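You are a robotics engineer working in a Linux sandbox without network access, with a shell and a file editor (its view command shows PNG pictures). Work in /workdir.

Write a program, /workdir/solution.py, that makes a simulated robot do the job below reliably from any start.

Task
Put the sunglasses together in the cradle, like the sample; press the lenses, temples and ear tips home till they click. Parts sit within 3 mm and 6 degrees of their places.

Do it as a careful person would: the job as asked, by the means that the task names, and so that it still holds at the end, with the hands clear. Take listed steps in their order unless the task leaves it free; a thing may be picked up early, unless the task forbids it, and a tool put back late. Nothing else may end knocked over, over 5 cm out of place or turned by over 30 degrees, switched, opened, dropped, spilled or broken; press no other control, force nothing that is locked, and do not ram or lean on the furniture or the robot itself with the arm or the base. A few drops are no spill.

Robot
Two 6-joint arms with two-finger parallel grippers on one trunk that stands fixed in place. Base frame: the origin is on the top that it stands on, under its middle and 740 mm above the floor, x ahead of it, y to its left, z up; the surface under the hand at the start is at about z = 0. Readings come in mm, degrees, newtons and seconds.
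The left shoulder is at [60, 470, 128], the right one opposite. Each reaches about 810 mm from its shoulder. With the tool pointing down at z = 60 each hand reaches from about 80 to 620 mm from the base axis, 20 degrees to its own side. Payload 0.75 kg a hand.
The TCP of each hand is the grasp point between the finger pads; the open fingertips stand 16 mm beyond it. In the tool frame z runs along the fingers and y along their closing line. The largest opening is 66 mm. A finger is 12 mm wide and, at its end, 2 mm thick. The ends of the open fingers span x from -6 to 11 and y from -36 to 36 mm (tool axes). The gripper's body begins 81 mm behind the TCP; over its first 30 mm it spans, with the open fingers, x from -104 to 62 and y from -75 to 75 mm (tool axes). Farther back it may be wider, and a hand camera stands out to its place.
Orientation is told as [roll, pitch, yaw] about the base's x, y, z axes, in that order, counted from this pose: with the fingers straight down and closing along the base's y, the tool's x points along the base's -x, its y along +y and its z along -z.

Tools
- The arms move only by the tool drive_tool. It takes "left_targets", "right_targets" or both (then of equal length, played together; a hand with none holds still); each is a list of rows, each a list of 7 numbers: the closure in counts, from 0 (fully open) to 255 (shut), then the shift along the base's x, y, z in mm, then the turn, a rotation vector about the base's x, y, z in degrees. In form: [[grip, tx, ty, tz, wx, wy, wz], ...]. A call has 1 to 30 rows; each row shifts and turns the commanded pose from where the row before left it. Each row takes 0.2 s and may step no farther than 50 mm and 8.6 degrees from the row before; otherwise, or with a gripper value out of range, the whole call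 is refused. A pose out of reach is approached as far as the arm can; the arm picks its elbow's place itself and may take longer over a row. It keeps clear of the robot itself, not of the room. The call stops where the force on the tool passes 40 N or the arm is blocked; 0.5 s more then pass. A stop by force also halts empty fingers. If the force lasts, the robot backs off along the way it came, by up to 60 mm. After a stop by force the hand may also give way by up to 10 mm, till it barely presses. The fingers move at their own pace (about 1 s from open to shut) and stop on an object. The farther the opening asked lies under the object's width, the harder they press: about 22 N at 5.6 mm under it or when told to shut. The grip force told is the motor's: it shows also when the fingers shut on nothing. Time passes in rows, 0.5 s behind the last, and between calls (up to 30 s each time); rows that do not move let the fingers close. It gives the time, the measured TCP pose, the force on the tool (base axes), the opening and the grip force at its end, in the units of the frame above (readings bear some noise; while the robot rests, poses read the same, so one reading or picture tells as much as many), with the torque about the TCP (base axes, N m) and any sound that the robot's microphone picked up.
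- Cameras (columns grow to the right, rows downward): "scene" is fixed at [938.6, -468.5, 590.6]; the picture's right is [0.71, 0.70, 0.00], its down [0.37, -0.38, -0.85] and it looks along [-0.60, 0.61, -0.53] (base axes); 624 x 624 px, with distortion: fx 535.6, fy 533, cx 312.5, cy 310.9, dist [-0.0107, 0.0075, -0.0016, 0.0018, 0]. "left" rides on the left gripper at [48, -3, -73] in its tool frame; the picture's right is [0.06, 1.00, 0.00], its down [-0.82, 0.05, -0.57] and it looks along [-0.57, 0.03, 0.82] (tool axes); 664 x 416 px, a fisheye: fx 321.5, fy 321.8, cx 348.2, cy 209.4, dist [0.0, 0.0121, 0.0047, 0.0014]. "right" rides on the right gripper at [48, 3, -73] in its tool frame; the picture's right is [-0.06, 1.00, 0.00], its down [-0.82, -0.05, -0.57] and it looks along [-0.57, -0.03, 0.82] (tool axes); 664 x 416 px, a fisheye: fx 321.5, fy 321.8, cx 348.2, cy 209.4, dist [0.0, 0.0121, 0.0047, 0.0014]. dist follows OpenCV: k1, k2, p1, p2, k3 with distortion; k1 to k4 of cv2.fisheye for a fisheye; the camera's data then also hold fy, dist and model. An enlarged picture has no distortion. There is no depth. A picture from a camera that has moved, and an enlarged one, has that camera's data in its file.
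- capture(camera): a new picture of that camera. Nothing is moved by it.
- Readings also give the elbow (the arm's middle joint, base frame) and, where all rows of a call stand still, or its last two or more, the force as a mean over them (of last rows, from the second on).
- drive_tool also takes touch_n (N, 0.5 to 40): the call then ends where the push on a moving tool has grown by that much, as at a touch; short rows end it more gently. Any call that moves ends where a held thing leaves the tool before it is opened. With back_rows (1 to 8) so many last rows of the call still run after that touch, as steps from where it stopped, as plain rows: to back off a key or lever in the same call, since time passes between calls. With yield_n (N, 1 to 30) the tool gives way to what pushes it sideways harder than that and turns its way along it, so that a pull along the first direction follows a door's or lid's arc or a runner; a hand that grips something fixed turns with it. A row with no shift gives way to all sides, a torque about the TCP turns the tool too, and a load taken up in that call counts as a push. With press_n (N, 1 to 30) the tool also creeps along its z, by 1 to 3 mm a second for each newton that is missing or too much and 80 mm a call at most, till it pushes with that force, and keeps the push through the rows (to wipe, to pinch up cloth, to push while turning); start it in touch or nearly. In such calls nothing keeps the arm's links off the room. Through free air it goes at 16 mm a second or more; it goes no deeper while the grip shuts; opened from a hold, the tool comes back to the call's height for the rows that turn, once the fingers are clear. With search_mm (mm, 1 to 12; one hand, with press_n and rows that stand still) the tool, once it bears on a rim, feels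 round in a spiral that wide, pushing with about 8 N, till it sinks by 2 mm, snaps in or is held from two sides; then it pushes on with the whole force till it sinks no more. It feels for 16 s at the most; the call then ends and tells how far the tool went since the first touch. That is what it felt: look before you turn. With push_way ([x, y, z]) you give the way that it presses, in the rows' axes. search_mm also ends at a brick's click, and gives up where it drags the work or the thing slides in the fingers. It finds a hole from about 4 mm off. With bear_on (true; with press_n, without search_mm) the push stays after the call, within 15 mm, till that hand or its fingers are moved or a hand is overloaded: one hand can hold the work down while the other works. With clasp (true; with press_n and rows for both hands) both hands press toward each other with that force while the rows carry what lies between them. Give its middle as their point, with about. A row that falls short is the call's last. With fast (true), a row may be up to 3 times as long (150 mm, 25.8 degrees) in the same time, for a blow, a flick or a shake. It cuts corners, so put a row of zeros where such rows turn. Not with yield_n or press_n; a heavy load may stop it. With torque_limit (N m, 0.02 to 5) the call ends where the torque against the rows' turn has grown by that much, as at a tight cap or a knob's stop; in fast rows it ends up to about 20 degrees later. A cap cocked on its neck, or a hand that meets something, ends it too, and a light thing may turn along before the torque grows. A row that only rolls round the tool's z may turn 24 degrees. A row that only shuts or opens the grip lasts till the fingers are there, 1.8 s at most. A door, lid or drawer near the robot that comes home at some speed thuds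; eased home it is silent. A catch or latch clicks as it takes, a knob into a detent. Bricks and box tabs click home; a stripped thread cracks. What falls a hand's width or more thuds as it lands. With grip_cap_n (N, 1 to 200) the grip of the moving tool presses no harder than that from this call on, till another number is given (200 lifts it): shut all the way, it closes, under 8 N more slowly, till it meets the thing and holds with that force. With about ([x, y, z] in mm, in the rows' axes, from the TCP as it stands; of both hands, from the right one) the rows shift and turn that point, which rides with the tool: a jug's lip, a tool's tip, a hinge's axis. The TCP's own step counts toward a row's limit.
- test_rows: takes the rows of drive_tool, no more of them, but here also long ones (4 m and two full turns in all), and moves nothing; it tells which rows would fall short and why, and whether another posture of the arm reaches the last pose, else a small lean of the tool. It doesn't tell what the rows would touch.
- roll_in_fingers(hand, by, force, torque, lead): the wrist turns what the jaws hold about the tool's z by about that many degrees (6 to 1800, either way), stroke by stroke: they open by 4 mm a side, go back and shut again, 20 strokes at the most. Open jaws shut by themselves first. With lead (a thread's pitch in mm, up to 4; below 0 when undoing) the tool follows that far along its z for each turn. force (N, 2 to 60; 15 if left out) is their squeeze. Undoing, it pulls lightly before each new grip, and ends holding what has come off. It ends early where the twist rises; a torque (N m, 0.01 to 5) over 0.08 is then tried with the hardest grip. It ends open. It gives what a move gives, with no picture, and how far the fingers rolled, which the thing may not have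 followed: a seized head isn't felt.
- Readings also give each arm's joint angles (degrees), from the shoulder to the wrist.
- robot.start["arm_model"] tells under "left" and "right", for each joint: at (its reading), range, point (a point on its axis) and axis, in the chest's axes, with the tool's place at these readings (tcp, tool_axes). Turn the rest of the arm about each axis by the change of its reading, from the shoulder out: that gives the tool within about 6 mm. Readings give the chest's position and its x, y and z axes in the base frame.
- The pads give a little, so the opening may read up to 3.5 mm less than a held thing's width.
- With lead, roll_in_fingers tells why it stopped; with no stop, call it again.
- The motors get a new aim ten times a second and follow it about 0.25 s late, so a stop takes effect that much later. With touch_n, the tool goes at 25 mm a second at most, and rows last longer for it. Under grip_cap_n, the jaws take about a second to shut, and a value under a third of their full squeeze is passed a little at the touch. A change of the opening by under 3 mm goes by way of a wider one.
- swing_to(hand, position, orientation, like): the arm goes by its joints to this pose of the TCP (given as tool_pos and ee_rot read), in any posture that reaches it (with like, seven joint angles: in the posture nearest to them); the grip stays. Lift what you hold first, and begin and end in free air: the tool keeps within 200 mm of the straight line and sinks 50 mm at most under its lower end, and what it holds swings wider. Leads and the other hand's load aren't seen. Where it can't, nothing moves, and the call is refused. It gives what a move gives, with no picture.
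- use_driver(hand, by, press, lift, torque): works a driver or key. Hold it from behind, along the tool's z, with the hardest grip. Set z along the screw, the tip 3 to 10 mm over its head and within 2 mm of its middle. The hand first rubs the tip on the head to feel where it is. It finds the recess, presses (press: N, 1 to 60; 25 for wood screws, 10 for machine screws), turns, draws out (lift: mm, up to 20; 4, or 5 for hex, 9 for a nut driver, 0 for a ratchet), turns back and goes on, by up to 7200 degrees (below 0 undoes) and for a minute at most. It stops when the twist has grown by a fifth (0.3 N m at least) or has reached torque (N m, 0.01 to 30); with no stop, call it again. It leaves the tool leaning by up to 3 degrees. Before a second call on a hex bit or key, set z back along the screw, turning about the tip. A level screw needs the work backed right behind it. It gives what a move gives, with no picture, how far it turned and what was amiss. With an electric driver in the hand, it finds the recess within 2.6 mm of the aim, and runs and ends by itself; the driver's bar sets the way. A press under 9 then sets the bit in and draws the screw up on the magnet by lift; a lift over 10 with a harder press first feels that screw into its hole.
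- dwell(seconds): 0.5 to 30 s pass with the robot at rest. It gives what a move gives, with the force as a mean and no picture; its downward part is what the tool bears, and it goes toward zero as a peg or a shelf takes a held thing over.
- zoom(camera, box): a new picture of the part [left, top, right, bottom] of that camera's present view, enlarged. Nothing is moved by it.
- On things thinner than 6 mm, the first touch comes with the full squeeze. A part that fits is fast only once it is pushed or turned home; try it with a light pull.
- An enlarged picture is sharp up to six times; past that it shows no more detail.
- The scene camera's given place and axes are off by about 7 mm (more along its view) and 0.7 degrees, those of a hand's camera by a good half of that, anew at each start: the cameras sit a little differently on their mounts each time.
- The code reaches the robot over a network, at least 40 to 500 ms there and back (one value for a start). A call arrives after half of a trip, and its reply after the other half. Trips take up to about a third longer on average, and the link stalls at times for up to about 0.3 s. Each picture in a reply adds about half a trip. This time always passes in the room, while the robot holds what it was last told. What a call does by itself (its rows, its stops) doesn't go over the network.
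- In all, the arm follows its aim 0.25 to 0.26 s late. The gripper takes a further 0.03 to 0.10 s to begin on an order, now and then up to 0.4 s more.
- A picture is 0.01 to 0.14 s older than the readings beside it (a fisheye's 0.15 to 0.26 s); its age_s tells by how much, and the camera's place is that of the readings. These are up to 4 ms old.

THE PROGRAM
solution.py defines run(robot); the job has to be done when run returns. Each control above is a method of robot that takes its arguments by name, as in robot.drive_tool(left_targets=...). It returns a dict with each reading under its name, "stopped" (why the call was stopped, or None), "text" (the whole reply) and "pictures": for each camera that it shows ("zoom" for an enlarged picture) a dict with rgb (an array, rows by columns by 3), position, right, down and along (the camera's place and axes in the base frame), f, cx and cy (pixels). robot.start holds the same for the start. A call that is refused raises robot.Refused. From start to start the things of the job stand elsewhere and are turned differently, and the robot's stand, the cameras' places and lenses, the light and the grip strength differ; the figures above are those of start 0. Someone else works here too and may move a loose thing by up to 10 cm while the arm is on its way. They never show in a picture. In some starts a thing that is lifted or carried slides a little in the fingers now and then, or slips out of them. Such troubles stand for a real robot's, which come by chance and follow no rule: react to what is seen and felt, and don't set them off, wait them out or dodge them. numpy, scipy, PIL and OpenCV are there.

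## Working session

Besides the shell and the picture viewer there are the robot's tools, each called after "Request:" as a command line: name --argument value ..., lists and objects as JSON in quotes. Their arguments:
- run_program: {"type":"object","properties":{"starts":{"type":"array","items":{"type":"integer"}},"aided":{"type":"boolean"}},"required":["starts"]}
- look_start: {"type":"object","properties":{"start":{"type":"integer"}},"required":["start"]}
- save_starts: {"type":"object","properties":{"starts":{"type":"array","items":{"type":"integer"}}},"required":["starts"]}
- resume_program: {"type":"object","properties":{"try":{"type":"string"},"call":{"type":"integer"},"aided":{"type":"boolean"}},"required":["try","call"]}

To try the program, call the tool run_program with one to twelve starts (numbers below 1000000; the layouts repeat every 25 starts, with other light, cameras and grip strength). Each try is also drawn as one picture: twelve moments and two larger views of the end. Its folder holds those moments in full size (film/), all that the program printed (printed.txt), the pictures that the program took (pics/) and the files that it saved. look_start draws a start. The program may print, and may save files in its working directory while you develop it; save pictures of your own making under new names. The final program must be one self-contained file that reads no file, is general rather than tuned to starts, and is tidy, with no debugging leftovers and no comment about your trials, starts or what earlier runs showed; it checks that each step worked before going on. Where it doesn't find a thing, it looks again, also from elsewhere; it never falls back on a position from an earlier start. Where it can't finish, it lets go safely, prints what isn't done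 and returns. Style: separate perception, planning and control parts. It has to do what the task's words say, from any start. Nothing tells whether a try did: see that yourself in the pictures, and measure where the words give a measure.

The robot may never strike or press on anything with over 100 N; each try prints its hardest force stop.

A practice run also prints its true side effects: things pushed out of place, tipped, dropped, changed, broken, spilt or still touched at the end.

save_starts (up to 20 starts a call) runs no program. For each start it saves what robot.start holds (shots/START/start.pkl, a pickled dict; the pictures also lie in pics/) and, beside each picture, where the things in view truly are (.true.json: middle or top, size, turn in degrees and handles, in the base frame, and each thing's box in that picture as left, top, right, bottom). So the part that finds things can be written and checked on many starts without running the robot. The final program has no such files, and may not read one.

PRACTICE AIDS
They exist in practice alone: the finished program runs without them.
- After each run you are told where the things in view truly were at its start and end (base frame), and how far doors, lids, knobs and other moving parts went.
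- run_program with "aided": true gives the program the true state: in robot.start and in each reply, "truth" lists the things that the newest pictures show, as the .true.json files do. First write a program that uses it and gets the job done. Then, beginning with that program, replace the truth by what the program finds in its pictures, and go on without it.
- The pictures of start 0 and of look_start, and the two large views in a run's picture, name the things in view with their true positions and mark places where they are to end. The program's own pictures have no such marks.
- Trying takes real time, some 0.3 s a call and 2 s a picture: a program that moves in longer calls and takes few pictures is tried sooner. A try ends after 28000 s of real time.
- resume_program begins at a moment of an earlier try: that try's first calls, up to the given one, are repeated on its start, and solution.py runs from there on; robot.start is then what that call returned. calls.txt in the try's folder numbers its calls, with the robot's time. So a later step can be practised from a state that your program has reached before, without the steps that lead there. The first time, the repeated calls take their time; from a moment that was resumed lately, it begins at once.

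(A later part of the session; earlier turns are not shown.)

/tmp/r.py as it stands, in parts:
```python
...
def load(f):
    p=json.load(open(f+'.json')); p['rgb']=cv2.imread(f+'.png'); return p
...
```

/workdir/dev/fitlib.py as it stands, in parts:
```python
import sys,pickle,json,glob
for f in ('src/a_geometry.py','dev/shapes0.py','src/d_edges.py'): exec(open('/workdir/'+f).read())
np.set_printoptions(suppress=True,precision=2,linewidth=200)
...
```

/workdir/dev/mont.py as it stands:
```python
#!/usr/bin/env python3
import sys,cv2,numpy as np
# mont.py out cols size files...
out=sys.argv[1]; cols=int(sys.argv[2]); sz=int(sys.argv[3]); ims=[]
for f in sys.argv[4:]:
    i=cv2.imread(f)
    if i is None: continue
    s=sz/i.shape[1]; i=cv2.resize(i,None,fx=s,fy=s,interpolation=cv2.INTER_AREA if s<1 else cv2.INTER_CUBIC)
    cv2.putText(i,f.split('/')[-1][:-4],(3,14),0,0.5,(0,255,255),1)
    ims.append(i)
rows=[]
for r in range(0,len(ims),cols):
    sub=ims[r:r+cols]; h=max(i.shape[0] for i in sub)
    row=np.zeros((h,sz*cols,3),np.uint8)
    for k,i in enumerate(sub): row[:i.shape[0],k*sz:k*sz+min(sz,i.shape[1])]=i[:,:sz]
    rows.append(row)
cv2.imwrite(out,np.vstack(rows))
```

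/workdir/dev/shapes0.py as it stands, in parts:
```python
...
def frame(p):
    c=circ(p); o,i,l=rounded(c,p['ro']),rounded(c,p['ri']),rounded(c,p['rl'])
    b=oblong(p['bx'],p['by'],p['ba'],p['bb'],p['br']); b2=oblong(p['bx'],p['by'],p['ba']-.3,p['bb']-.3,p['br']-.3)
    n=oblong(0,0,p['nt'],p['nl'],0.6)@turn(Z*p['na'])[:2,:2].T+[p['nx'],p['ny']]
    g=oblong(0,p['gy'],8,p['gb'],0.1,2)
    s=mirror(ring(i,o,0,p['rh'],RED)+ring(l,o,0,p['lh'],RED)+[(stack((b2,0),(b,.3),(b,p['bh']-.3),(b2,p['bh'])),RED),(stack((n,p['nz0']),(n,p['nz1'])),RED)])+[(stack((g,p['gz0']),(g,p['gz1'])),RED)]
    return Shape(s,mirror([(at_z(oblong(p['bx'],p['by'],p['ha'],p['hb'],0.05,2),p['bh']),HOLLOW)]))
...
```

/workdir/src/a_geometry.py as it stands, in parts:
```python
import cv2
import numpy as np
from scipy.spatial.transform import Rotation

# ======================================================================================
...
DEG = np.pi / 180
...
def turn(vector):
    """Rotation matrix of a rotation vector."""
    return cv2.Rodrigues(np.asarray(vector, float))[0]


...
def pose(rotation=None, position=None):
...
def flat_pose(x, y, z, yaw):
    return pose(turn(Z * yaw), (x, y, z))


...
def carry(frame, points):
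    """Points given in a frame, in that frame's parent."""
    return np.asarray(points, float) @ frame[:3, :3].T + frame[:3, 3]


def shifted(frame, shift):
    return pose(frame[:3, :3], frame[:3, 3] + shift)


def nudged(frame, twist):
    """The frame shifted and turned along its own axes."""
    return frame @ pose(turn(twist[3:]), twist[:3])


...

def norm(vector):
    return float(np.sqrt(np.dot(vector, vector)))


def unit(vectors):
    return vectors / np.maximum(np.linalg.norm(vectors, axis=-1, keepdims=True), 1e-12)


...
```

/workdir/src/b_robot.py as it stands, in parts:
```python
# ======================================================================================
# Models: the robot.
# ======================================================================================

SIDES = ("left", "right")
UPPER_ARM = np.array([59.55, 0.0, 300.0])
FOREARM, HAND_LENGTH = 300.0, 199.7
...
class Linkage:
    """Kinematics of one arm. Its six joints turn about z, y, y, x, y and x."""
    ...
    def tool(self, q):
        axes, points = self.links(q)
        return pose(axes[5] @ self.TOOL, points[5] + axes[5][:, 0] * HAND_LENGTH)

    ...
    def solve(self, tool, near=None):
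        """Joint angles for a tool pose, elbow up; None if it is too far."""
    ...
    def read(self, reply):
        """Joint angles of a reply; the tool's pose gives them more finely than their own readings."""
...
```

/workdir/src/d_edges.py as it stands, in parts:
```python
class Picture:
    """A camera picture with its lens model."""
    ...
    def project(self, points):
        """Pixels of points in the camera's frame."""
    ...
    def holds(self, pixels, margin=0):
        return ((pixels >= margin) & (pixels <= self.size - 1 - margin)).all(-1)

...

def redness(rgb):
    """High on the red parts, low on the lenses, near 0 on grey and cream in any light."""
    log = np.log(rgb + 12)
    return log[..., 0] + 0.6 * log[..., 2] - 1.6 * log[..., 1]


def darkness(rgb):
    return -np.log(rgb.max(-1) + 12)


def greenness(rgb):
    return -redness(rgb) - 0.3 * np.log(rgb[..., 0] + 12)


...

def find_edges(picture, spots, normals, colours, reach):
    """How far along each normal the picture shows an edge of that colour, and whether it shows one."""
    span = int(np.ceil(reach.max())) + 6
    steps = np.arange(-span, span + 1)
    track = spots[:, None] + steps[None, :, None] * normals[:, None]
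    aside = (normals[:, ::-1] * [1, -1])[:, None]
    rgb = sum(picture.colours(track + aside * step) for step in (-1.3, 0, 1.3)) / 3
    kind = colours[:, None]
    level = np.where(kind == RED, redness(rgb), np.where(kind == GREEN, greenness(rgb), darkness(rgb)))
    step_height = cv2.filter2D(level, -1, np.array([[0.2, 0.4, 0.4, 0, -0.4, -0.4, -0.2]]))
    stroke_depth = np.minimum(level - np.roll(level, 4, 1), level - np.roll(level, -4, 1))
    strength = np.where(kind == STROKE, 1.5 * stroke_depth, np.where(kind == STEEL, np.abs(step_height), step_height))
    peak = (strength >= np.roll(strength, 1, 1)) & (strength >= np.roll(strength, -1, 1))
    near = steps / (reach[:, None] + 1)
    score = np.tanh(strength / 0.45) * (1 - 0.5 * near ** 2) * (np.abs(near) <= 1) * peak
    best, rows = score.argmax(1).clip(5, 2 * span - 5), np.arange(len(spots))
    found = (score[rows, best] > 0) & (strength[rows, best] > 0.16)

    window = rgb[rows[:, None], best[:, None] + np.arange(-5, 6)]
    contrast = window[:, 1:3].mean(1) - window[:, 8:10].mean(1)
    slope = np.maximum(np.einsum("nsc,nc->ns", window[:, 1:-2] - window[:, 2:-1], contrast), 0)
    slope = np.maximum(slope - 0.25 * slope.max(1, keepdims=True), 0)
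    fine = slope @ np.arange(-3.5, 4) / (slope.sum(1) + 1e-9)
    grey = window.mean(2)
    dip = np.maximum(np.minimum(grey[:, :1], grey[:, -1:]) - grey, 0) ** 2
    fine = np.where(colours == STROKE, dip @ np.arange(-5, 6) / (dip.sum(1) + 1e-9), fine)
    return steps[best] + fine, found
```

```bash
cd /workdir && cp src/d_edges.py dev/d_edges_old.py && sed -i 's#src/d_edges.py#dev/d_edges_old.py#' dev/fitlib.py && python3 - <<'E'
s=open('src/a_geometry.py').read()
s=s.replace("import numpy as np\n","import numpy as np\nfrom scipy.spatial import ConvexHull\n")
s=s.replace('''def norm(vector):''','''def adjoint(frame):
    """Takes a small shift and turn along a frame's own axes to its parent's."""
    result = np.zeros((6, 6))
    result[:3, :3] = result[3:, 3:] = frame[:3, :3]
    x, y, z = frame[:3, 3]
    result[:3, 3:] = np.array([[0, -z, y], [z, 0, -x], [-y, x, 0]]) @ frame[:3, :3]
    return result


def spread(shift, degrees):
    """Standard deviations of a pose."""
    return np.r_[np.broadcast_to(shift, 3), np.broadcast_to(degrees, 3) * DEG]


def norm(vector):''')
open('src/a_geometry.py','w').write(s)
E
cat > src/a_shape.py <<'E'
PLAIN, RED, GREEN, GOLD, BLACK, STEEL, STROKE, HOLLOW = range(8)


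class Shape:
    """A body made of convex solids, each given as its corners and its colour."""

    def __init__(self, solids):
        self.solids = list(solids)
        self.points = np.vstack([corners for corners, _ in solids])
        self.colours = np.array([colour for _, colour in solids])
        self.centres = np.array([(corners.min(0) + corners.max(0)) / 2 for corners, _ in solids])
        self.radii = np.array([norm(np.ptp(corners, axis=0)) / 2 for corners, _ in solids])
        planes, ends, sides, owners, first = [], [], [], [], 0
        for number, (corners, _) in enumerate(solids):
            hull = ConvexHull(corners)
            faces = np.c_[np.repeat(np.arange(hull.nsimplex), 3), hull.neighbors.ravel()]
            normals = hull.equations[faces, :3]
            sharp = (faces[:, 0] < faces[:, 1]) & (normals.prod(1).sum(1) < 0.99999)
            ends.append(first + hull.simplices[:, [1, 2, 2, 0, 0, 1]].reshape(-1, 2)[sharp])
            sides.append(normals[sharp])
            owners += [number] * sharp.sum()
            planes.append(np.unique(hull.equations.round(5), axis=0))
            first += len(corners)
        self.planes = np.array([np.resize(rows, (max(map(len, planes)), 4)) for rows in planes], np.float32)
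        self.edge_ends, self.edge_sides, self.edge_owners = np.vstack(ends), np.vstack(sides), np.array(owners)

    def hits(self, eye, rays):
        """The rays that meet a solid, that solid, and how far from the eye."""
        offsets = self.centres - eye
        ray, solid = np.nonzero((offsets ** 2).sum(1) - (rays @ offsets.T) ** 2 < self.radii ** 2)
        closing = 1e-9 - (self.planes[solid, :, :3] @ rays[ray, :, None].astype(np.float32))[..., 0]
        crossing = (self.planes @ np.r_[eye, 1].astype(np.float32))[solid] / closing
        enter = np.where(closing > 0, crossing, 0).max(1)
        hit = enter < np.where(closing < 0, crossing, np.inf).min(1)
        return ray[hit], solid[hit], enter[hit]


def box(x, y, z):
    return np.array([(a, b, c) for a in x for b in y for c in z], float)


def stack(*layers):
    """Corners of the solid through flat outlines, each given with its height."""
    return np.vstack([np.c_[outline, np.full(len(outline), height)] for outline, height in layers])


def disc(x, y, radius, corners=16):
    angles = np.arange(corners) * 2 * np.pi / corners
    return np.c_[x + radius * np.cos(angles), y + radius * np.sin(angles)]


def rounded(centres, radius, corners=7):
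    """Outline at a distance round a convex polygon."""
    sides = np.roll(centres, -1, 0) - centres
    last = np.arctan2(-sides[:, 0], sides[:, 1])
    first = np.roll(last, 1)
    angles = first[:, None] + ((last - first) % (2 * np.pi))[:, None] * np.linspace(0, 1, corners)
    return (np.array(centres)[:, None] + radius * np.stack([np.cos(angles), np.sin(angles)], -1)).reshape(-1, 2)


def oblong(x, y, half_x, half_y, radius=0.0):
    corners = np.array([(1, 1), (-1, 1), (-1, -1), (1, -1)]) * (half_x - radius, half_y - radius) + (x, y)
    return rounded(corners, radius, 4) if radius else corners


def ring(inner, outer, bottom, top, colour):
    pieces = [np.vstack([inner[[i - 1, i]], outer[[i - 1, i]]]) for i in range(len(inner))]
    return [(stack((piece, bottom), (piece, top)), colour) for piece in pieces]


def mirrored(solids):
    return [(corners * (-1, 1, 1), colour) for corners, colour in solids]


def paired(solids):
    return solids + mirrored(solids)


def moved(frame, solids):
    return [(carry(frame, corners), colour) for corners, colour in solids]


E
python3 - <<'E'
s=open('/workdir/src/b_robot.py').read()
s=s[:s.index('def box')]
open('/workdir/src/b_robot.py','w').write(s)
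s=open('/workdir/src/d_edges.py').read()
pic=s[:s.index('def redness')]
new='''# ======================================================================================
# Perception: fitting a shape's outline to a picture.
# ======================================================================================

'''+pic+'''def strength_of(colour, rgb):
    """A level that is higher on a colour than round it, in any light."""
    red, green, blue = np.moveaxis(np.log(rgb + 12), -1, 0)
    redness = red + 0.6 * blue - 1.6 * green
    return np.select([colour == RED, colour == GOLD, colour == GREEN], [redness, -redness, -redness - 0.3 * red],
                     -np.maximum(red, np.maximum(green, blue)))


class Outline:
    """Points on the outline of one of the (shape, pose in the camera) pairs, where a picture should show it."""

    def __init__(self, picture, placed, spacing=5.0):
        shape, where = placed[0]
        ends = carry(where, shape.points)[shape.edge_ends]
        sides = shape.edge_sides @ where[:3, :3].T
        facing = -np.einsum("esc,ec->es", sides, unit(ends.mean(1)))
        # At a grazing angle a glossy face mirrors the room and loses its colour.
        glossy = np.isin(shape.colours, (RED, GREEN))[shape.edge_owners]
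        contour = (facing.max(1) > 0.42 * glossy) & (facing.min(1) <= 0.15 * glossy)
        contour &= shape.colours[shape.edge_owners] != PLAIN
        lengths = np.linalg.norm(unit(ends[:, 1]) - unit(ends[:, 0]), axis=1) * picture.focal[0] * contour
        marks = np.arange(spacing / 2, lengths.sum() - 1e-6, spacing)
        edge = np.searchsorted(np.cumsum(lengths), marks)
        share = ((np.cumsum(lengths)[edge] - marks) / lengths[edge])[:, None]
        points = ends[edge, 0] * (1 - share) + ends[edge, 1] * share
        inside = (points[:, 2] > 10) & picture.holds(picture.project(points), 6)
        edge, share, points = edge[inside], share[inside], points[inside]

        along = unit(ends[edge, 1] - ends[edge, 0])
        outward = unit(np.cross(along, points))
        flip = np.sign((outward * sides[edge].sum(1)).sum(1))[:, None]
        owner, depth = shape.edge_owners[edge], np.linalg.norm(points, axis=1)
        rays = unit(unit(points) + np.array([-2, 2, 5])[:, None, None] * outward * flip / picture.focal[0])
        nearest, colour = self._first_hits(placed, rays.reshape(-1, 3), np.tile(owner, 3))
        nearest, alike = nearest.reshape(3, -1), colour.reshape(3, -1) == shape.colours[owner]
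        free = nearest > depth - 0.7
        keep = (free[0] | alike[0]) & free[1:].all(0) & ~alike[1:].any(0)
        self.points = carry(inverse(where), points[keep])
        self.tangents = (along * flip)[keep] @ where[:3, :3]
        self.colours = shape.colours[owner[keep]]
        self.ends, self.share = shape.edge_ends[edge[keep]], share[keep]  # DEV

    @staticmethod
    def _first_hits(placed, rays, owners):
        nearest, colours = np.full(len(rays), np.inf), np.full(len(rays), PLAIN)
        for number, (shape, where) in enumerate(placed):
            ray, solid, depth = shape.hits(inverse(where)[:3, 3], rays @ where[:3, :3])
            depth = np.where((solid == owners[ray]) & (number == 0), np.nan, depth)
            np.fmin.at(nearest, ray, depth)
            first = depth == nearest[ray]
            colours[ray[first]] = shape.colours[solid[first]]
        return nearest, colours

    def seen(self, picture, where):
        """The points' pixels, their outward normals, and how far each of the six motions moves them along these."""
        points = carry(where, self.points)
        pixels = picture.project(points)
        slopes = (picture.project(points + 0.01 * where[:3, :3].T[:, None]) - pixels) / 0.01
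        normals = unit(np.einsum("anp,na->np", slopes, self.tangents)[:, ::-1] * (1, -1))
        shifts = np.einsum("anp,np->na", slopes, normals)
        return pixels, normals, np.c_[shifts, np.cross(self.points, shifts)]


'''
fe=s[s.index('def find_edges'):]
fe=fe.replace('''    level = np.where(kind == RED, redness(rgb), np.where(kind == GREEN, greenness(rgb), darkness(rgb)))
''','''    level = strength_of(kind, rgb)
''')
open('/workdir/src/d_edges.py','w').write(new+fe+'''def likely_shifts(picture, spots, normals, colours, reach, count=3):
    """The shifts of a whole outline, up to reach pixels, that best lay it on edges of its colours."""
    scale = max(1.0, reach / 40)
    span = int(reach / scale) + 1
    small = cv2.resize(picture.rgb, None, fx=1 / scale, fy=1 / scale, interpolation=cv2.INTER_AREA)
    score = np.zeros((2 * span + 1,) * 2, np.float32)
    for colour in set(colours) - {STEEL}:
        level = cv2.GaussianBlur(strength_of(np.array(colour), small), (0, 0), 0.9)
        level = np.pad(level, span + 1, mode="edge")
        down, right = np.gradient(level)
        bends = np.gradient(down)[0], *np.gradient(right)
        for (x, y), (nx, ny) in zip(((spots[colours == colour] + 0.5) / scale).astype(int) + 1, normals[colours == colour]):
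            window = np.s_[y:y + 2 * span + 1, x:x + 2 * span + 1]
            if colour == STROKE:
                fall = -4 * (ny * ny * bends[0][window] + 2 * nx * ny * bends[1][window] + nx * nx * bends[2][window])
            else:
                fall = -nx * right[window] - ny * down[window] - np.abs(ny * right[window] - nx * down[window])
            score += np.clip(fall / 0.12, 0, 1)
    steps = np.stack(np.meshgrid(*[np.arange(-span, span + 1)] * 2), -1)
    score *= 1 - 0.2 * (steps ** 2).sum(-1) / span ** 2
    peaks = (score == cv2.dilate(score, np.ones((7, 7)))) & (score >= 0.6 * score.max())
    return steps[peaks][np.argsort(-score[peaks])[:count]] * scale


class Fit:
    """A shape's pose in the camera as a picture shows it, found from a guess and that guess's covariance."""

    EDGE_NOISE = 1.5

    def __init__(self, picture, placed, covariance):
        self.picture, self.covariance = picture, covariance
        (self.shape, self.guess), self.others = placed[0], placed[1:]
        self.twist, self.information, self.support = np.zeros(6), np.zeros((6, 6)), 0.0
        self.outline = outline = Outline(picture, placed)
        self.in_view = len(outline.points) >= 12
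        if not self.in_view:
            return
        pixels, normals, slopes = outline.seen(picture, self.guess)
        centre = outline.points.mean(0)
        spot = picture.project(carry(self.guess, centre))
        drift = np.array([picture.project(carry(nudged(self.guess, step), centre)) - spot for step in 1e-4 * np.eye(6)]).T / 1e-4
        scatter = drift @ covariance @ drift.T
        reach = min(3 * np.sqrt(np.linalg.eigvalsh(scatter)[-1]), 280)
        gain = covariance @ drift.T @ np.linalg.inv(scatter + np.eye(2) * (2 + reach / 60) ** 2)
        for shift in likely_shifts(picture, pixels, normals, outline.colours, reach + 4):
            twist, information, support = self._settle(outline, gain @ shift, covariance - gain @ drift @ covariance)
            if support >= self.support:
                self.twist, self.information, self.support = twist, information, support
            if support > 0.8:
                break

    def polish(self, others):
        """Fit again, with the outline of the pose found among the other things' new poses."""
        self.outline = Outline(self.picture, [(self.shape, nudged(self.guess, self.twist))] + others)
        self.in_view = len(self.outline.points) >= 12
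        if self.in_view:
            doubt = np.linalg.inv(np.linalg.inv(self.covariance) + self.information / 50)
            self.twist, self.information, self.support = self._settle(self.outline, self.twist, doubt)

    def _settle(self, outline, twist, doubt):
        prior = np.linalg.inv(self.covariance)
        pixels, normals, slopes = outline.seen(self.picture, nudged(self.guess, twist))
        reach = np.minimum(2.5 * np.sqrt(((slopes @ doubt) * slopes).sum(1)), 50) + 4
        while True:
            offsets, found = find_edges(self.picture, pixels, normals, outline.colours, reach)
            edges = pixels + normals * offsets[:, None]
            for strictness in (1.2, 2, 2.5):
                misses = ((edges - pixels) * normals).sum(1)
                weights = found / (1 + (strictness * misses / reach) ** 2) ** 2 / (self.EDGE_NOISE * reach / 3) ** 2
                information = slopes.T @ (slopes * weights[:, None])
                twist = twist + np.linalg.solve(information + prior, slopes.T @ (weights * misses) - prior @ twist)
                pixels, normals, slopes = outline.seen(self.picture, nudged(self.guess, twist))
            if reach.max() <= 3:
                slack = 0.8 + 0.15 * np.linalg.norm(slopes[:, :3], axis=1)
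                agree = found & (np.abs(((edges - pixels) * normals).sum(1)) < slack)
                return twist, information, agree.sum() / max(self.picture.holds(pixels, 3).sum(), 0.6 * len(agree))
            reach = np.maximum(reach * 0.65, 3)


''')
E
cat > src/e_belief.py <<'E'
# ======================================================================================
# Perception: a Kalman filter over the things' poses and the errors of the robot's readings.
# ======================================================================================

class Estimate:
    """A pose, and how each of the unknowns moves it along its own axes."""

    def __init__(self, frame, slopes):
        self.pose, self.slopes = frame, slopes

    def __matmul__(self, other):
        if isinstance(other, Estimate):
            return Estimate(self.pose @ other.pose, adjoint(inverse(other.pose)) @ self.slopes + other.slopes)
        return Estimate(self.pose @ other, adjoint(inverse(other)) @ self.slopes)

    def inverse(self):
        return Estimate(inverse(self.pose), -adjoint(self.pose) @ self.slopes)


class Belief:
    """Named poses with one covariance for them all."""

    def __init__(self):
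        self.poses, self.slots, self.covariance = {}, {}, np.zeros((0, 0))

    def __getitem__(self, name):
        return Estimate(self.poses[name], np.eye(6, len(self.covariance), self.slots[name].start))

    def assume(self, name, frame, deviations):
        """Set a pose afresh, forgetting what was known of it."""
        if name not in self.slots:
            self.slots[name] = slice(len(self.covariance), len(self.covariance) + 6)
            self.covariance = np.pad(self.covariance, (0, 6))
        self.poses[name] = frame
        self.covariance[self.slots[name]] = self.covariance[:, self.slots[name]] = 0
        self.loosen(name, deviations)

    def derive(self, name, estimate):
        """Set a pose to one that follows from the others."""
        self.poses[name] = estimate.pose
        self.covariance[self.slots[name]] = estimate.slopes @ self.covariance
        self.covariance[:, self.slots[name]] = self.covariance @ estimate.slopes.T

    def loosen(self, name, deviations, about=np.eye(4)):
        """Add doubt to a pose, along the axes of a frame given in it."""
        root = adjoint(about) * deviations
        self.covariance[self.slots[name], self.slots[name]] += root @ root.T

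    def doubt(self, estimate):
        return estimate.slopes @ self.covariance @ estimate.slopes.T

    def learn(self, estimate, fit):
        """Take in a fit that began at this estimate."""
        cross = self.covariance @ estimate.slopes.T
        change = cross @ np.linalg.solve(fit.covariance, fit.twist)
        self.covariance -= cross @ fit.information @ np.linalg.solve(np.eye(6) + fit.covariance @ fit.information, cross.T)
        self.covariance = (self.covariance + self.covariance.T) / 2
        self.poses = {name: nudged(frame, change[self.slots[name]]) for name, frame in self.poses.items()}

    def copy(self):
        other = Belief()
        other.poses, other.slots, other.covariance = dict(self.poses), dict(self.slots), self.covariance.copy()
        return other


E
python3 - <<'E'
import pickle,cv2,numpy as np
print(pickle.load(open('/workdir/dev/p1.pkl','rb')))
E
python3 dev/mont.py /tmp/m.jpg 4 450 runs/005_start19/pics/0{68,71,76,80}_zoom.png
```

```text
{'c0x': np.float64(49.63214251701907), 'c0y': np.float64(10.53671882344079), 'c0r': np.float64(11.679330239443289), 'c1x': np.float64(19.487947943844667), 'c1y': np.float64(9.64471575985159), 'c1r': np.float64(11.62789474907322), 'c2x': np.float64(28.770575481096834), 'c2y': np.float64(-8.382833121263157), 'c2r': np.float64(11.625403400799291), 'c3x': np.float64(45.24366162177946), 'c3y': np.float64(-6.948711947658821), 'c3r': np.float64(11.483759507797108), 'p0y': np.float64(-7.105962597632894), 'p1x': np.float64(33.89356018930297), 'p1y': np.float64(27.64014266594407), 'p2x': np.float64(36.85934580800534), 'p2y': np.float64(-25.191416074069767), 'p3x': 78.5, 'p3y': 11.3, 'pr': np.float64(2.9579490838223474), 'ph1': np.float64(3.4268487060354142), 'ph2': np.float64(6.711711212443537), 'pr2': np.float64(1.205684568007757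), 'ro': np.float64(1.7276180078840162), 'ri': np.float64(-1.105820700701019), 'rl': np.float64(-3.7185302481820854), 'rh': np.float64(4.77638884549913), 'lh': np.float64(-0.055599260165689814), 'bx': np.float64(68.21838573628719), 'by': np.float64(11.1384700022894), 'ba': np.float64(6.380848073342097), 'bb': np.float64(8.265972376578333), 'bh': np.float64(11.798108363443973), 'br': np.float64(1.7419274772308424), 'ha': np.float64(2.498295246867189), 'hb': np.float64(4.577038016215294), 'gy': np.float64(10.30923435858675), 'gb': np.float64(3.3541659935822943), 'gz0': np.float64(2.6063059889294893), 'gz1': np.float64(3.662423927259669), 'nx': np.float64(10.37262729157586), 'ny': np.float64(1.3056232882949386), 'na': np.float64(0.45772397262235653), 'nl': np.float64(4.9566117223555635), 'nt': np.float64(1.361766544464784), 'nz0': 4, 'nz1': np.float64(8.716628679819577), 'lo': np.float64(-1.7657713286187215), 'le': np.float64(0.5091501771599634)}
```

View /tmp/m.jpg

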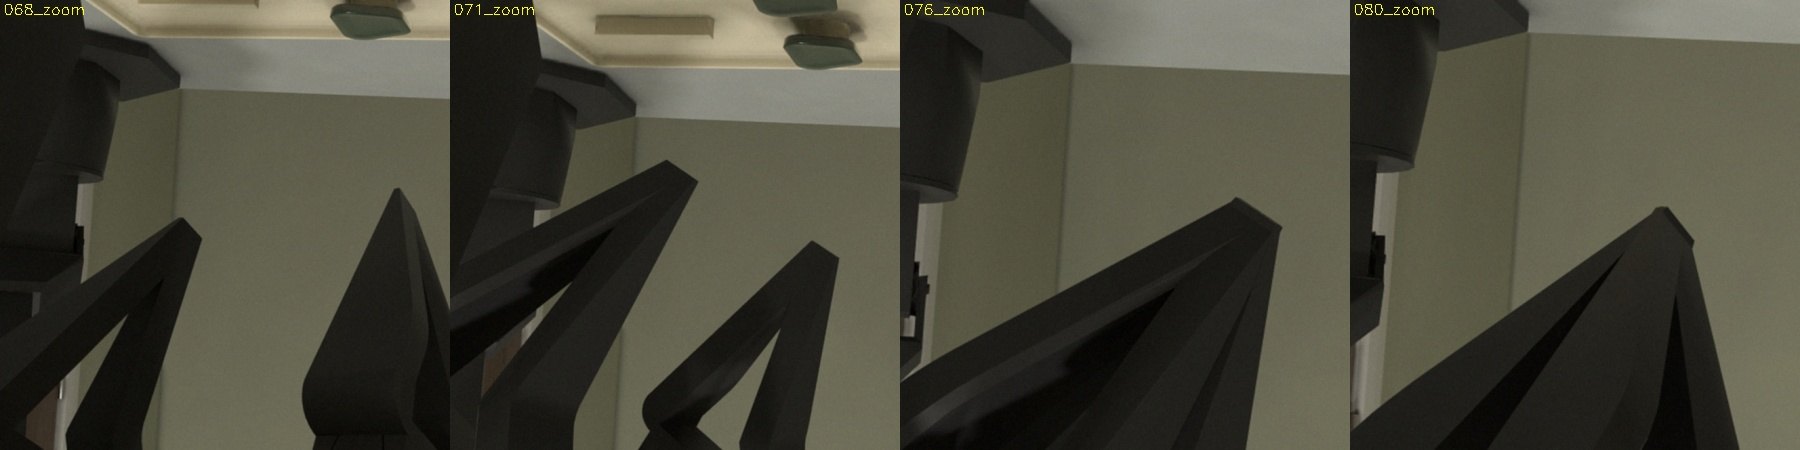

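```bash
cd /workdir && cat > dev/shapes1.py <<'E'
P0=dict(s0x=49.63,s0y=10.54,s1x=19.49,s1y=9.64,s2x=28.77,s2y=-8.38,s3x=45.24,s3y=-6.95,sr=11.6,
  c0x=49.63,c0y=10.54,c1x=19.49,c1y=9.64,c2x=28.77,c2y=-8.38,c3x=45.24,c3y=-6.95,
  p0y=-7.1,p1x=33.9,p1y=27.6,p2x=36.9,p2y=-25.2,p3x=78.5,p3y=11.3,pr=3,ph0=0,ph1=4.5,ph2=8,pr2=1.2,
  ro=13.3,ri=10.3,rl=7.9,rz=0,rh=5.5,lh=1.2,bx=68.3,by=11.1,ba=6.4,bb=8.3,bh=13,br=1.7,ha=2.5,hb=4.55,gy=10.3,gb=2.8,gz0=1.5,gz1=5,
  nx=10.4,ny=1.3,na=0.46,nl=5,nt=1.3,nz1=10,lr=9.85,le=1.2,lz1=5,lz0=0,lf=1.2,
  ta=2.2,tb=7,tz1=45,tz2=87,tdx=-4.5,ta2=2,tb2=4,tr=1.8,tz3=99,tz4=102,tr2=.6,tpx=-4.5,tgz0=20,tgz1=36,tgb=4.3,
  er0=5,er1=4.8,er2=4.5,er3=4.2,ez1=30,ey2=-5,ez2=43,ey3=-16,ez3=55,ecz=7,
  fx0=-3,fx1=8,fy0=0,fy1=2,fz0=16,fz1=16,fbx0=-27,fbx1=32,fby0=3,fby1=28,fox0=-20,fox1=25,fy0b=0,fby0b=3)
def cen(p,k='c'): return np.array([(p[f'{k}{i}x'],p[f'{k}{i}y']) for i in range(4)])
def cradle(p):
    pin=lambda x,y:(stack((disc(x,y,p['pr']),p['ph0']),(disc(x,y,p['pr']),p['ph1']),(disc(x,y,p['pr2']),p['ph2'])),BLACK)
    return [pin(0,p['p0y']),(box((-95,95),(-42,42),(-12,-.6)),PLAIN)]+paired([pin(p[f'p{i}x'],p[f'p{i}y']) for i in(1,2,3)]+[(stack((rounded(cen(p,'s'),p['sr']),0),(rounded(cen(p,'s'),p['sr']),0.02)),STROKE)])
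def frame(p):
    c=cen(p); o,i,l=rounded(c,p['ro']),rounded(c,p['ri']),rounded(c,p['rl'])
    b=oblong(p['bx'],p['by'],p['ba'],p['bb'],p['br']); h=oblong(p['bx'],p['by'],p['ha'],p['hb'])
    n=oblong(0,0,p['nt'],p['nl'],0.8)@turn(Z*p['na'])[:2,:2].T+[p['nx'],p['ny']]
    g=oblong(0,p['gy'],7.5,p['gb'])
    return paired(ring(i,o,p['rz'],p['rh'],RED)+ring(l,i,p['rz'],p['lh'],RED)+[(stack((b,p['rz']),(b,p['bh'])),RED),(stack((n,4),(n,p['nz1'])),RED),(stack((h,p['bh']),(h,p['bh']+.02)),HOLLOW)])+[(stack((g,p['gz0']),(g,p['gz1'])),RED)]
LC=np.array([35.,1.])
def lensR(p):
    c=cen(p)-LC; e=p['le']; f=p['lf']
    return [(stack(*[(rounded(c,p['lr']-e*(1-np.cos(a))),p['lz1']-e+e*np.sin(a)) for a in (0,.79,1.57)],*[(rounded(c,p['lr']-f*(1-np.cos(a))),p['lz0']+f-f*np.sin(a)) for a in (0,.79,1.57)]),GREEN)]
def lensL(p): return mirrored(lensR(p))
def templeR(p):
    a=oblong(0,0,p['ta'],p['tb']); b=oblong(p['tdx'],0,p['ta2'],p['tb2'])
    return [(stack((a,11),(a,p['tz1'])),RED),(stack((a,p['tz1']),(b,p['tz2'])),RED),(stack((disc(p['tdx'],0,p['tr'],12),p['tz2']),(disc(p['tpx'],0,p['tr'],12),p['tz3']),(disc(p['tpx'],0,p['tr2'],12),p['tz4'])),STEEL),
      (box((p['ta'],p['ta']+.3),(-p['tgb'],p['tgb']),(p['tgz0'],p['tgz1'])),GOLD),(box((-20,20),(-15,15),(-8,18)),PLAIN)]
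def templeL(p): return mirrored(templeR(p))
def tube(st):
    st=np.array(st,float); d=unit(np.diff(st[:,:2],axis=0)); ax=unit(np.vstack([d[:1],d])+np.vstack([d,d[-1:]]))
    R=[carry(pose(turn(-X*np.arctan2(*a)),(0,y,z)),stack((disc(0,0,r),0))) for (y,z,r),a in zip(st,ax)]
    return [(np.vstack(x),BLACK) for x in zip(R,R[1:])]
def tip(p): return tube([(0,0,p['er0']),(0,p['ez1'],p['er1']),(p['ey2'],p['ez2'],p['er2']),(p['ey3'],p['ez3'],p['er3'])])+[(stack((disc(0,0,8.5),-8),(disc(0,0,8.5),p['ecz'])),PLAIN)]
def fingers(p,w):
    v=np.array([(p['fx0'],p['fy0'],p['fz0']),(p['fx1'],p['fy0b'],p['fz1']),(p['fx0'],p['fy1'],p['fz0']),(p['fx1'],p['fy1'],p['fz1']),(p['fbx0'],p['fby0'],-40),(p['fbx1'],p['fby0b'],-40),(p['fox0'],p['fby1'],-40),(p['fox1'],p['fby1'],-40)])+Y*w/2
    return [(v,BLACK),(v*[1,-1,1],BLACK)]
E
cat > dev/lib1.py <<'E'
import sys,pickle,json,glob,time
for f in ('src/a_geometry.py','src/a_shape.py','src/b_robot.py','dev/shapes1.py','src/d_edges.py','src/e_belief.py'): exec(compile(open('/workdir/'+f).read(),'/workdir/'+f,'exec'))
np.set_printoptions(suppress=True,precision=2,linewidth=200)
JD=[spread(3,(.4,.4,.9)),spread(.1,(.2,.9,.01)),spread((.3,.3,1.2),(.2,.8,.2)),spread((1.2,.3,.3),(3,.2,.2)),spread(.1,(.01,2,.1)),spread(.1,(2,.01,.1))]
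def tool_est(B,L,q):
    a=q-L.STRAIGHT_AHEAD; E=Estimate(pose(None,L.shoulder),np.zeros((6,len(B.covariance))))
    for j,off in enumerate((0*X,UPPER_ARM,X*FOREARM,0*X,0*X,X*HAND_LENGTH)):
        E=E@B[L.side,j]@(pose(turn(L.AXES[j]*a[j]))@pose(None,off))
    return E@pose(L.TOOL)
def draw(im,pic,o,M,reach=4,mag=5):
    if len(o.points)==0: return im
    U,n,_=o.seen(pic,M); d,ok=find_edges(pic,U,n,o.colours,np.full(len(U),float(reach)))
    for u,t,k in zip(U,U+n*d[:,None]*mag,ok):
        if k: cv2.line(im,tuple((u*8).astype(int)),tuple((t*8).astype(int)),(0,255,255),1,cv2.LINE_AA,3)
        cv2.circle(im,tuple((u*8).astype(int)),8,(255,255,0) if k else (255,0,255),-1,cv2.LINE_AA,3)
    return im
def bgr(pic): return np.ascontiguousarray(pic.rgb[:,:,::-1].astype(np.uint8))
def sheet(ims,cols,sz,f='/tmp/m.jpg'):
    ims=[cv2.resize(i,(sz,int(sz*ims[0].shape[0]/ims[0].shape[1])),interpolation=cv2.INTER_AREA) for i in ims]
    while len(ims)%cols: ims.append(ims[0]*0)
    cv2.imwrite(f,np.vstack([np.hstack(ims[i:i+cols]) for i in range(0,len(ims),cols)]))
E
cat > /tmp/b1.py <<'E'
exec(open('/workdir/dev/lib1.py').read())
import os
p=dict(P0)
if os.path.exists('/workdir/dev/p2.pkl'): p.update(pickle.load(open('/workdir/dev/p2.pkl','rb')))
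MK={'frame cradle':'cradle','sunglasses frame':'frame','left tinted lens':'lensL','right tinted lens':'lensR','left temple':'templeL','right temple':'templeR','ear tip':'tip'}
SH={k:Shape(globals()[k](p)) for k in MK.values()}
def start_pose(t):
    k=MK[t['name']]; F=flat_pose(*t['centre'][:2],t['foot_top_z'][0],t['yaw']*DEG); sd=spread((1,1,.05),(.05,.05,.5))
    if k=='cradle': return shifted(F,Z*12),spread((.3,.3,.05),(.01,.01,.3))
    if k=='frame': return (F@pose(None,[0,-1,0]),sd) if t['tilt']==0 else (flat_pose(*t['centre'],t['yaw']*DEG)@pose(None,[0,-1,-6.5]),spread(1,(5,5,1)))
    if k=='tip': return F@pose(None,[0,7.5,0]),spread((1,1,.05),(.3,.3,.5))
    if k[:4]=='temp': return F@pose(None,[2.2*(1 if k[-1]=='R' else -1),0,0]),spread((1,1,.05),(.1,.1,.5))
    return F,sd
ALL={}
for s in (19,6,4):
    L=pickle.load(open(f'/workdir/runs/008_start{s}/log.pkl','rb')); B=Belief(); LK={h:Linkage(L['start'],h) for h in SIDES}
    for h in SIDES:
        for j in range(6): B.assume((h,j),np.eye(4),JD[j])
        B.assume((h,'camera'),np.mean([inverse(LK[h].tool(d['q']))@Picture(d).told_pose for d in L['pics'] if d['h']==h],0),spread(3,.4))
    for t in L['truth']:
        if t['name'] in MK: B.assume((MK[t['name']],*t['centre']),*start_pose(t))
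    B.assume('shake',np.eye(4),spread(.1,.05)); B0=B.copy(); views=[]; t0=time.time()
    for i,d in enumerate(L['pics']):
        if d['name'] not in list(MK)+['finger'] or (s==4 and i>31 and d['name']=='frame cradle'): continue
        pic=Picture(d); h=d['h']; B.assume('shake',np.eye(4),spread(.3,.15)); C=B[h,'camera']@B['shake']; fi=(Shape(fingers(p,d['w'])),inverse(C.pose))
        if d['name']=='finger': key=('fingers',); E=C.inverse(); pl=[fi]
        else: key=(MK[d['name']],*d['truth']['centre']); E=(tool_est(B,LK[h],d['q'])@C).inverse()@B[key]; pl=[(SH[key[0]],E.pose),fi]
        f=Fit(pic,pl,B.doubt(E)+np.diag(spread(.3,.3 if key[0]=='cradle' else 1)**2)); f.polish(pl[1:])
        print(key[0][:2],round(f.support,2),end=' ')
        if f.support>.7: B.learn(E,f)
        views.append((i,key,f.support))
    print('\n',time.time()-t0); ALL[s]=(B0.__dict__,B.__dict__,views)
pickle.dump(ALL,open('/tmp/ba.pkl','wb'))
E
python3 /tmp/b1.py
```

```text
fi 0.36 fi 0.49 fi 0.6 fi 0.06 fi 0.05 fi 0.12 cr 0.76 cr 0.95 cr 0.93 cr 0.95 cr 0.85 cr 0.95 cr 0.84 cr 0.94 cr 0.97 cr 0.86 cr 0.95 cr 0.97 cr 0.98 cr 1.0 cr 0.95 cr 0.94 cr 0.85 cr 0.91 cr 0.95 cr 0.75 te 0.79 te 0.55 te 0.35 te 0.26 te 0.39 te 0.53 te 0.75 te 0.32 ti 0.99 ti 0.68 ti 0.7 ti 0.68 ti 0.95 ti 0.75 ti 0.67 ti 0.67 cr 0.74 cr 0.11 cr 0.79 cr 0.81 cr 0.08 cr 0.88 cr 0.03 cr 0.14 cr 0.11 cr 0.05 cr 0.53 cr 0.02 cr 0.03 cr 0.59 cr 0.71 cr 0.69 cr 0.05 cr 0.03 cr 0.09 cr 0.14 fr 0.06 fr 0.04 fr 0.27 fr 0.04 fr 0.06 fr 0.05 le 0.0 le 0.0 le 0.36 le 0.9 
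 5.321563482284546
fi 0.71 fi 0.69 fi 0.38 fi 0.25 fi 0.25 fi 0.25 cr 0.79 cr 0.76 cr 0.96 cr 0.95 cr 0.94 cr 0.96 cr 0.9 cr 0.93 cr 0.94 cr 0.99 cr 0.91 cr 0.86 cr 0.81 cr 0.94 cr 0.99 cr 1.0 cr 0.83 cr 0.86 cr 0.99 cr 0.96 fr 0.76 fr 0.82 fr 0.81 fr 0.79 fr 0.9 fr 0.75 le 0.98 le 0.69 le 0.87 le 0.89 cr 0.75 cr 0.13 cr 0.19 cr 0.1 cr 0.32 cr 0.09 cr 0.17 cr 0.11 cr 0.11 cr 0.57 cr 0.5 cr 0.18 cr 0.12 cr 0.1 cr 0.1 cr 0.08 cr 0.11 cr 0.11 cr 0.14 cr 0.14 te 0.17 te 0.16 te 0.1 te 0.1 te 0.24 te 0.1 te 0.26 te 0.04 ti 0.57 ti 0.28 ti 0.74 ti 0.12 ti 0.14 ti 0.54 
 4.689037799835205
fi 0.72 fi 0.47 fi 0.44 fi 0.75 fi 0.7 fi 0.37 cr 0.81 cr 0.95 cr 0.88 cr 0.95 cr 0.9 cr 0.97 cr 0.89 cr 0.85 cr 0.93 cr 0.97 cr 0.99 cr 0.8 cr 0.87 cr 0.01 cr 0.01 cr 0.01 cr 0.02 te 0.46 te 0.63 te 0.69 te 0.44 te 0.64 te 0.74 te 0.72 te 0.48 ti 0.75 ti 0.85 ti 0.71 ti 0.71 ti 0.72 ti 0.74 ti 0.71 ti 0.87 fr 0.3 fr 0.25 fr 0.23 fr 0.23 fr 0.27 fr 0.37 le 1.0 le 0.87 le 0.93 le 0.95 
 3.078212261199951
```

```bash
cd /workdir && sed -e 's/^for s in (19,6,4):/ims=[]\nfor s in (19,):/' -e 's/        if f.support>.7: B.learn/        if i in(4,6,15,16,35,36,55,56,57): ims.append(draw(bgr(pic),pic,f.outline,nudged(f.guess,f.twist))); print(i,f.twist[:3],f.twist[3:]\/DEG)\n        if f.support>.7: B.learn/' -e 's/^pickle.dump.*/sheet(ims,3,600)/' /tmp/b1.py > /tmp/b2.py; python3 /tmp/b2.py | sed 's/.* \([0-9]* \[\)/\1/'
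```

```text
4 [3.73 6.32 3.61] [ 2.88 -1.95 -1.35]
6 [ 6.41  0.22 -2.72] [-3.78  4.3   0.04]
15 [-11.08   0.02  12.11] [ 1.23 -1.47  2.08]
16 [ 4.36 -0.96  1.52] [ 0.3  -0.24 -0.57]
35 [ 0.64 -1.43 -0.13] [-0.34 -1.42  0.5 ]
36 [ 1.41  0.8  -0.02] [-0.72 -1.46 -0.38]
56 [31.02 28.44 11.77] [ 2.43 -2.2  -1.9 ]
57 [10.73 -8.44  0.14] [ 0.23 -0.96  0.42]
cr 0.79 cr 0.81 cr 0.08 cr 0.88 cr 0.03 cr 0.14 cr 0.11 cr 0.05 cr 0.53 cr 0.02 cr 0.03 cr 0.59 cr 0.71 cr 0.69 cr 0.05 cr 0.03 cr 0.09 cr 0.14 fr 0.06 fr 0.04 fr 0.27 fr 0.04 fr 0.06 fr 0.05 le 0.0 le 0.0 le 0.36 le 0.9 
 3.776093006134033
```

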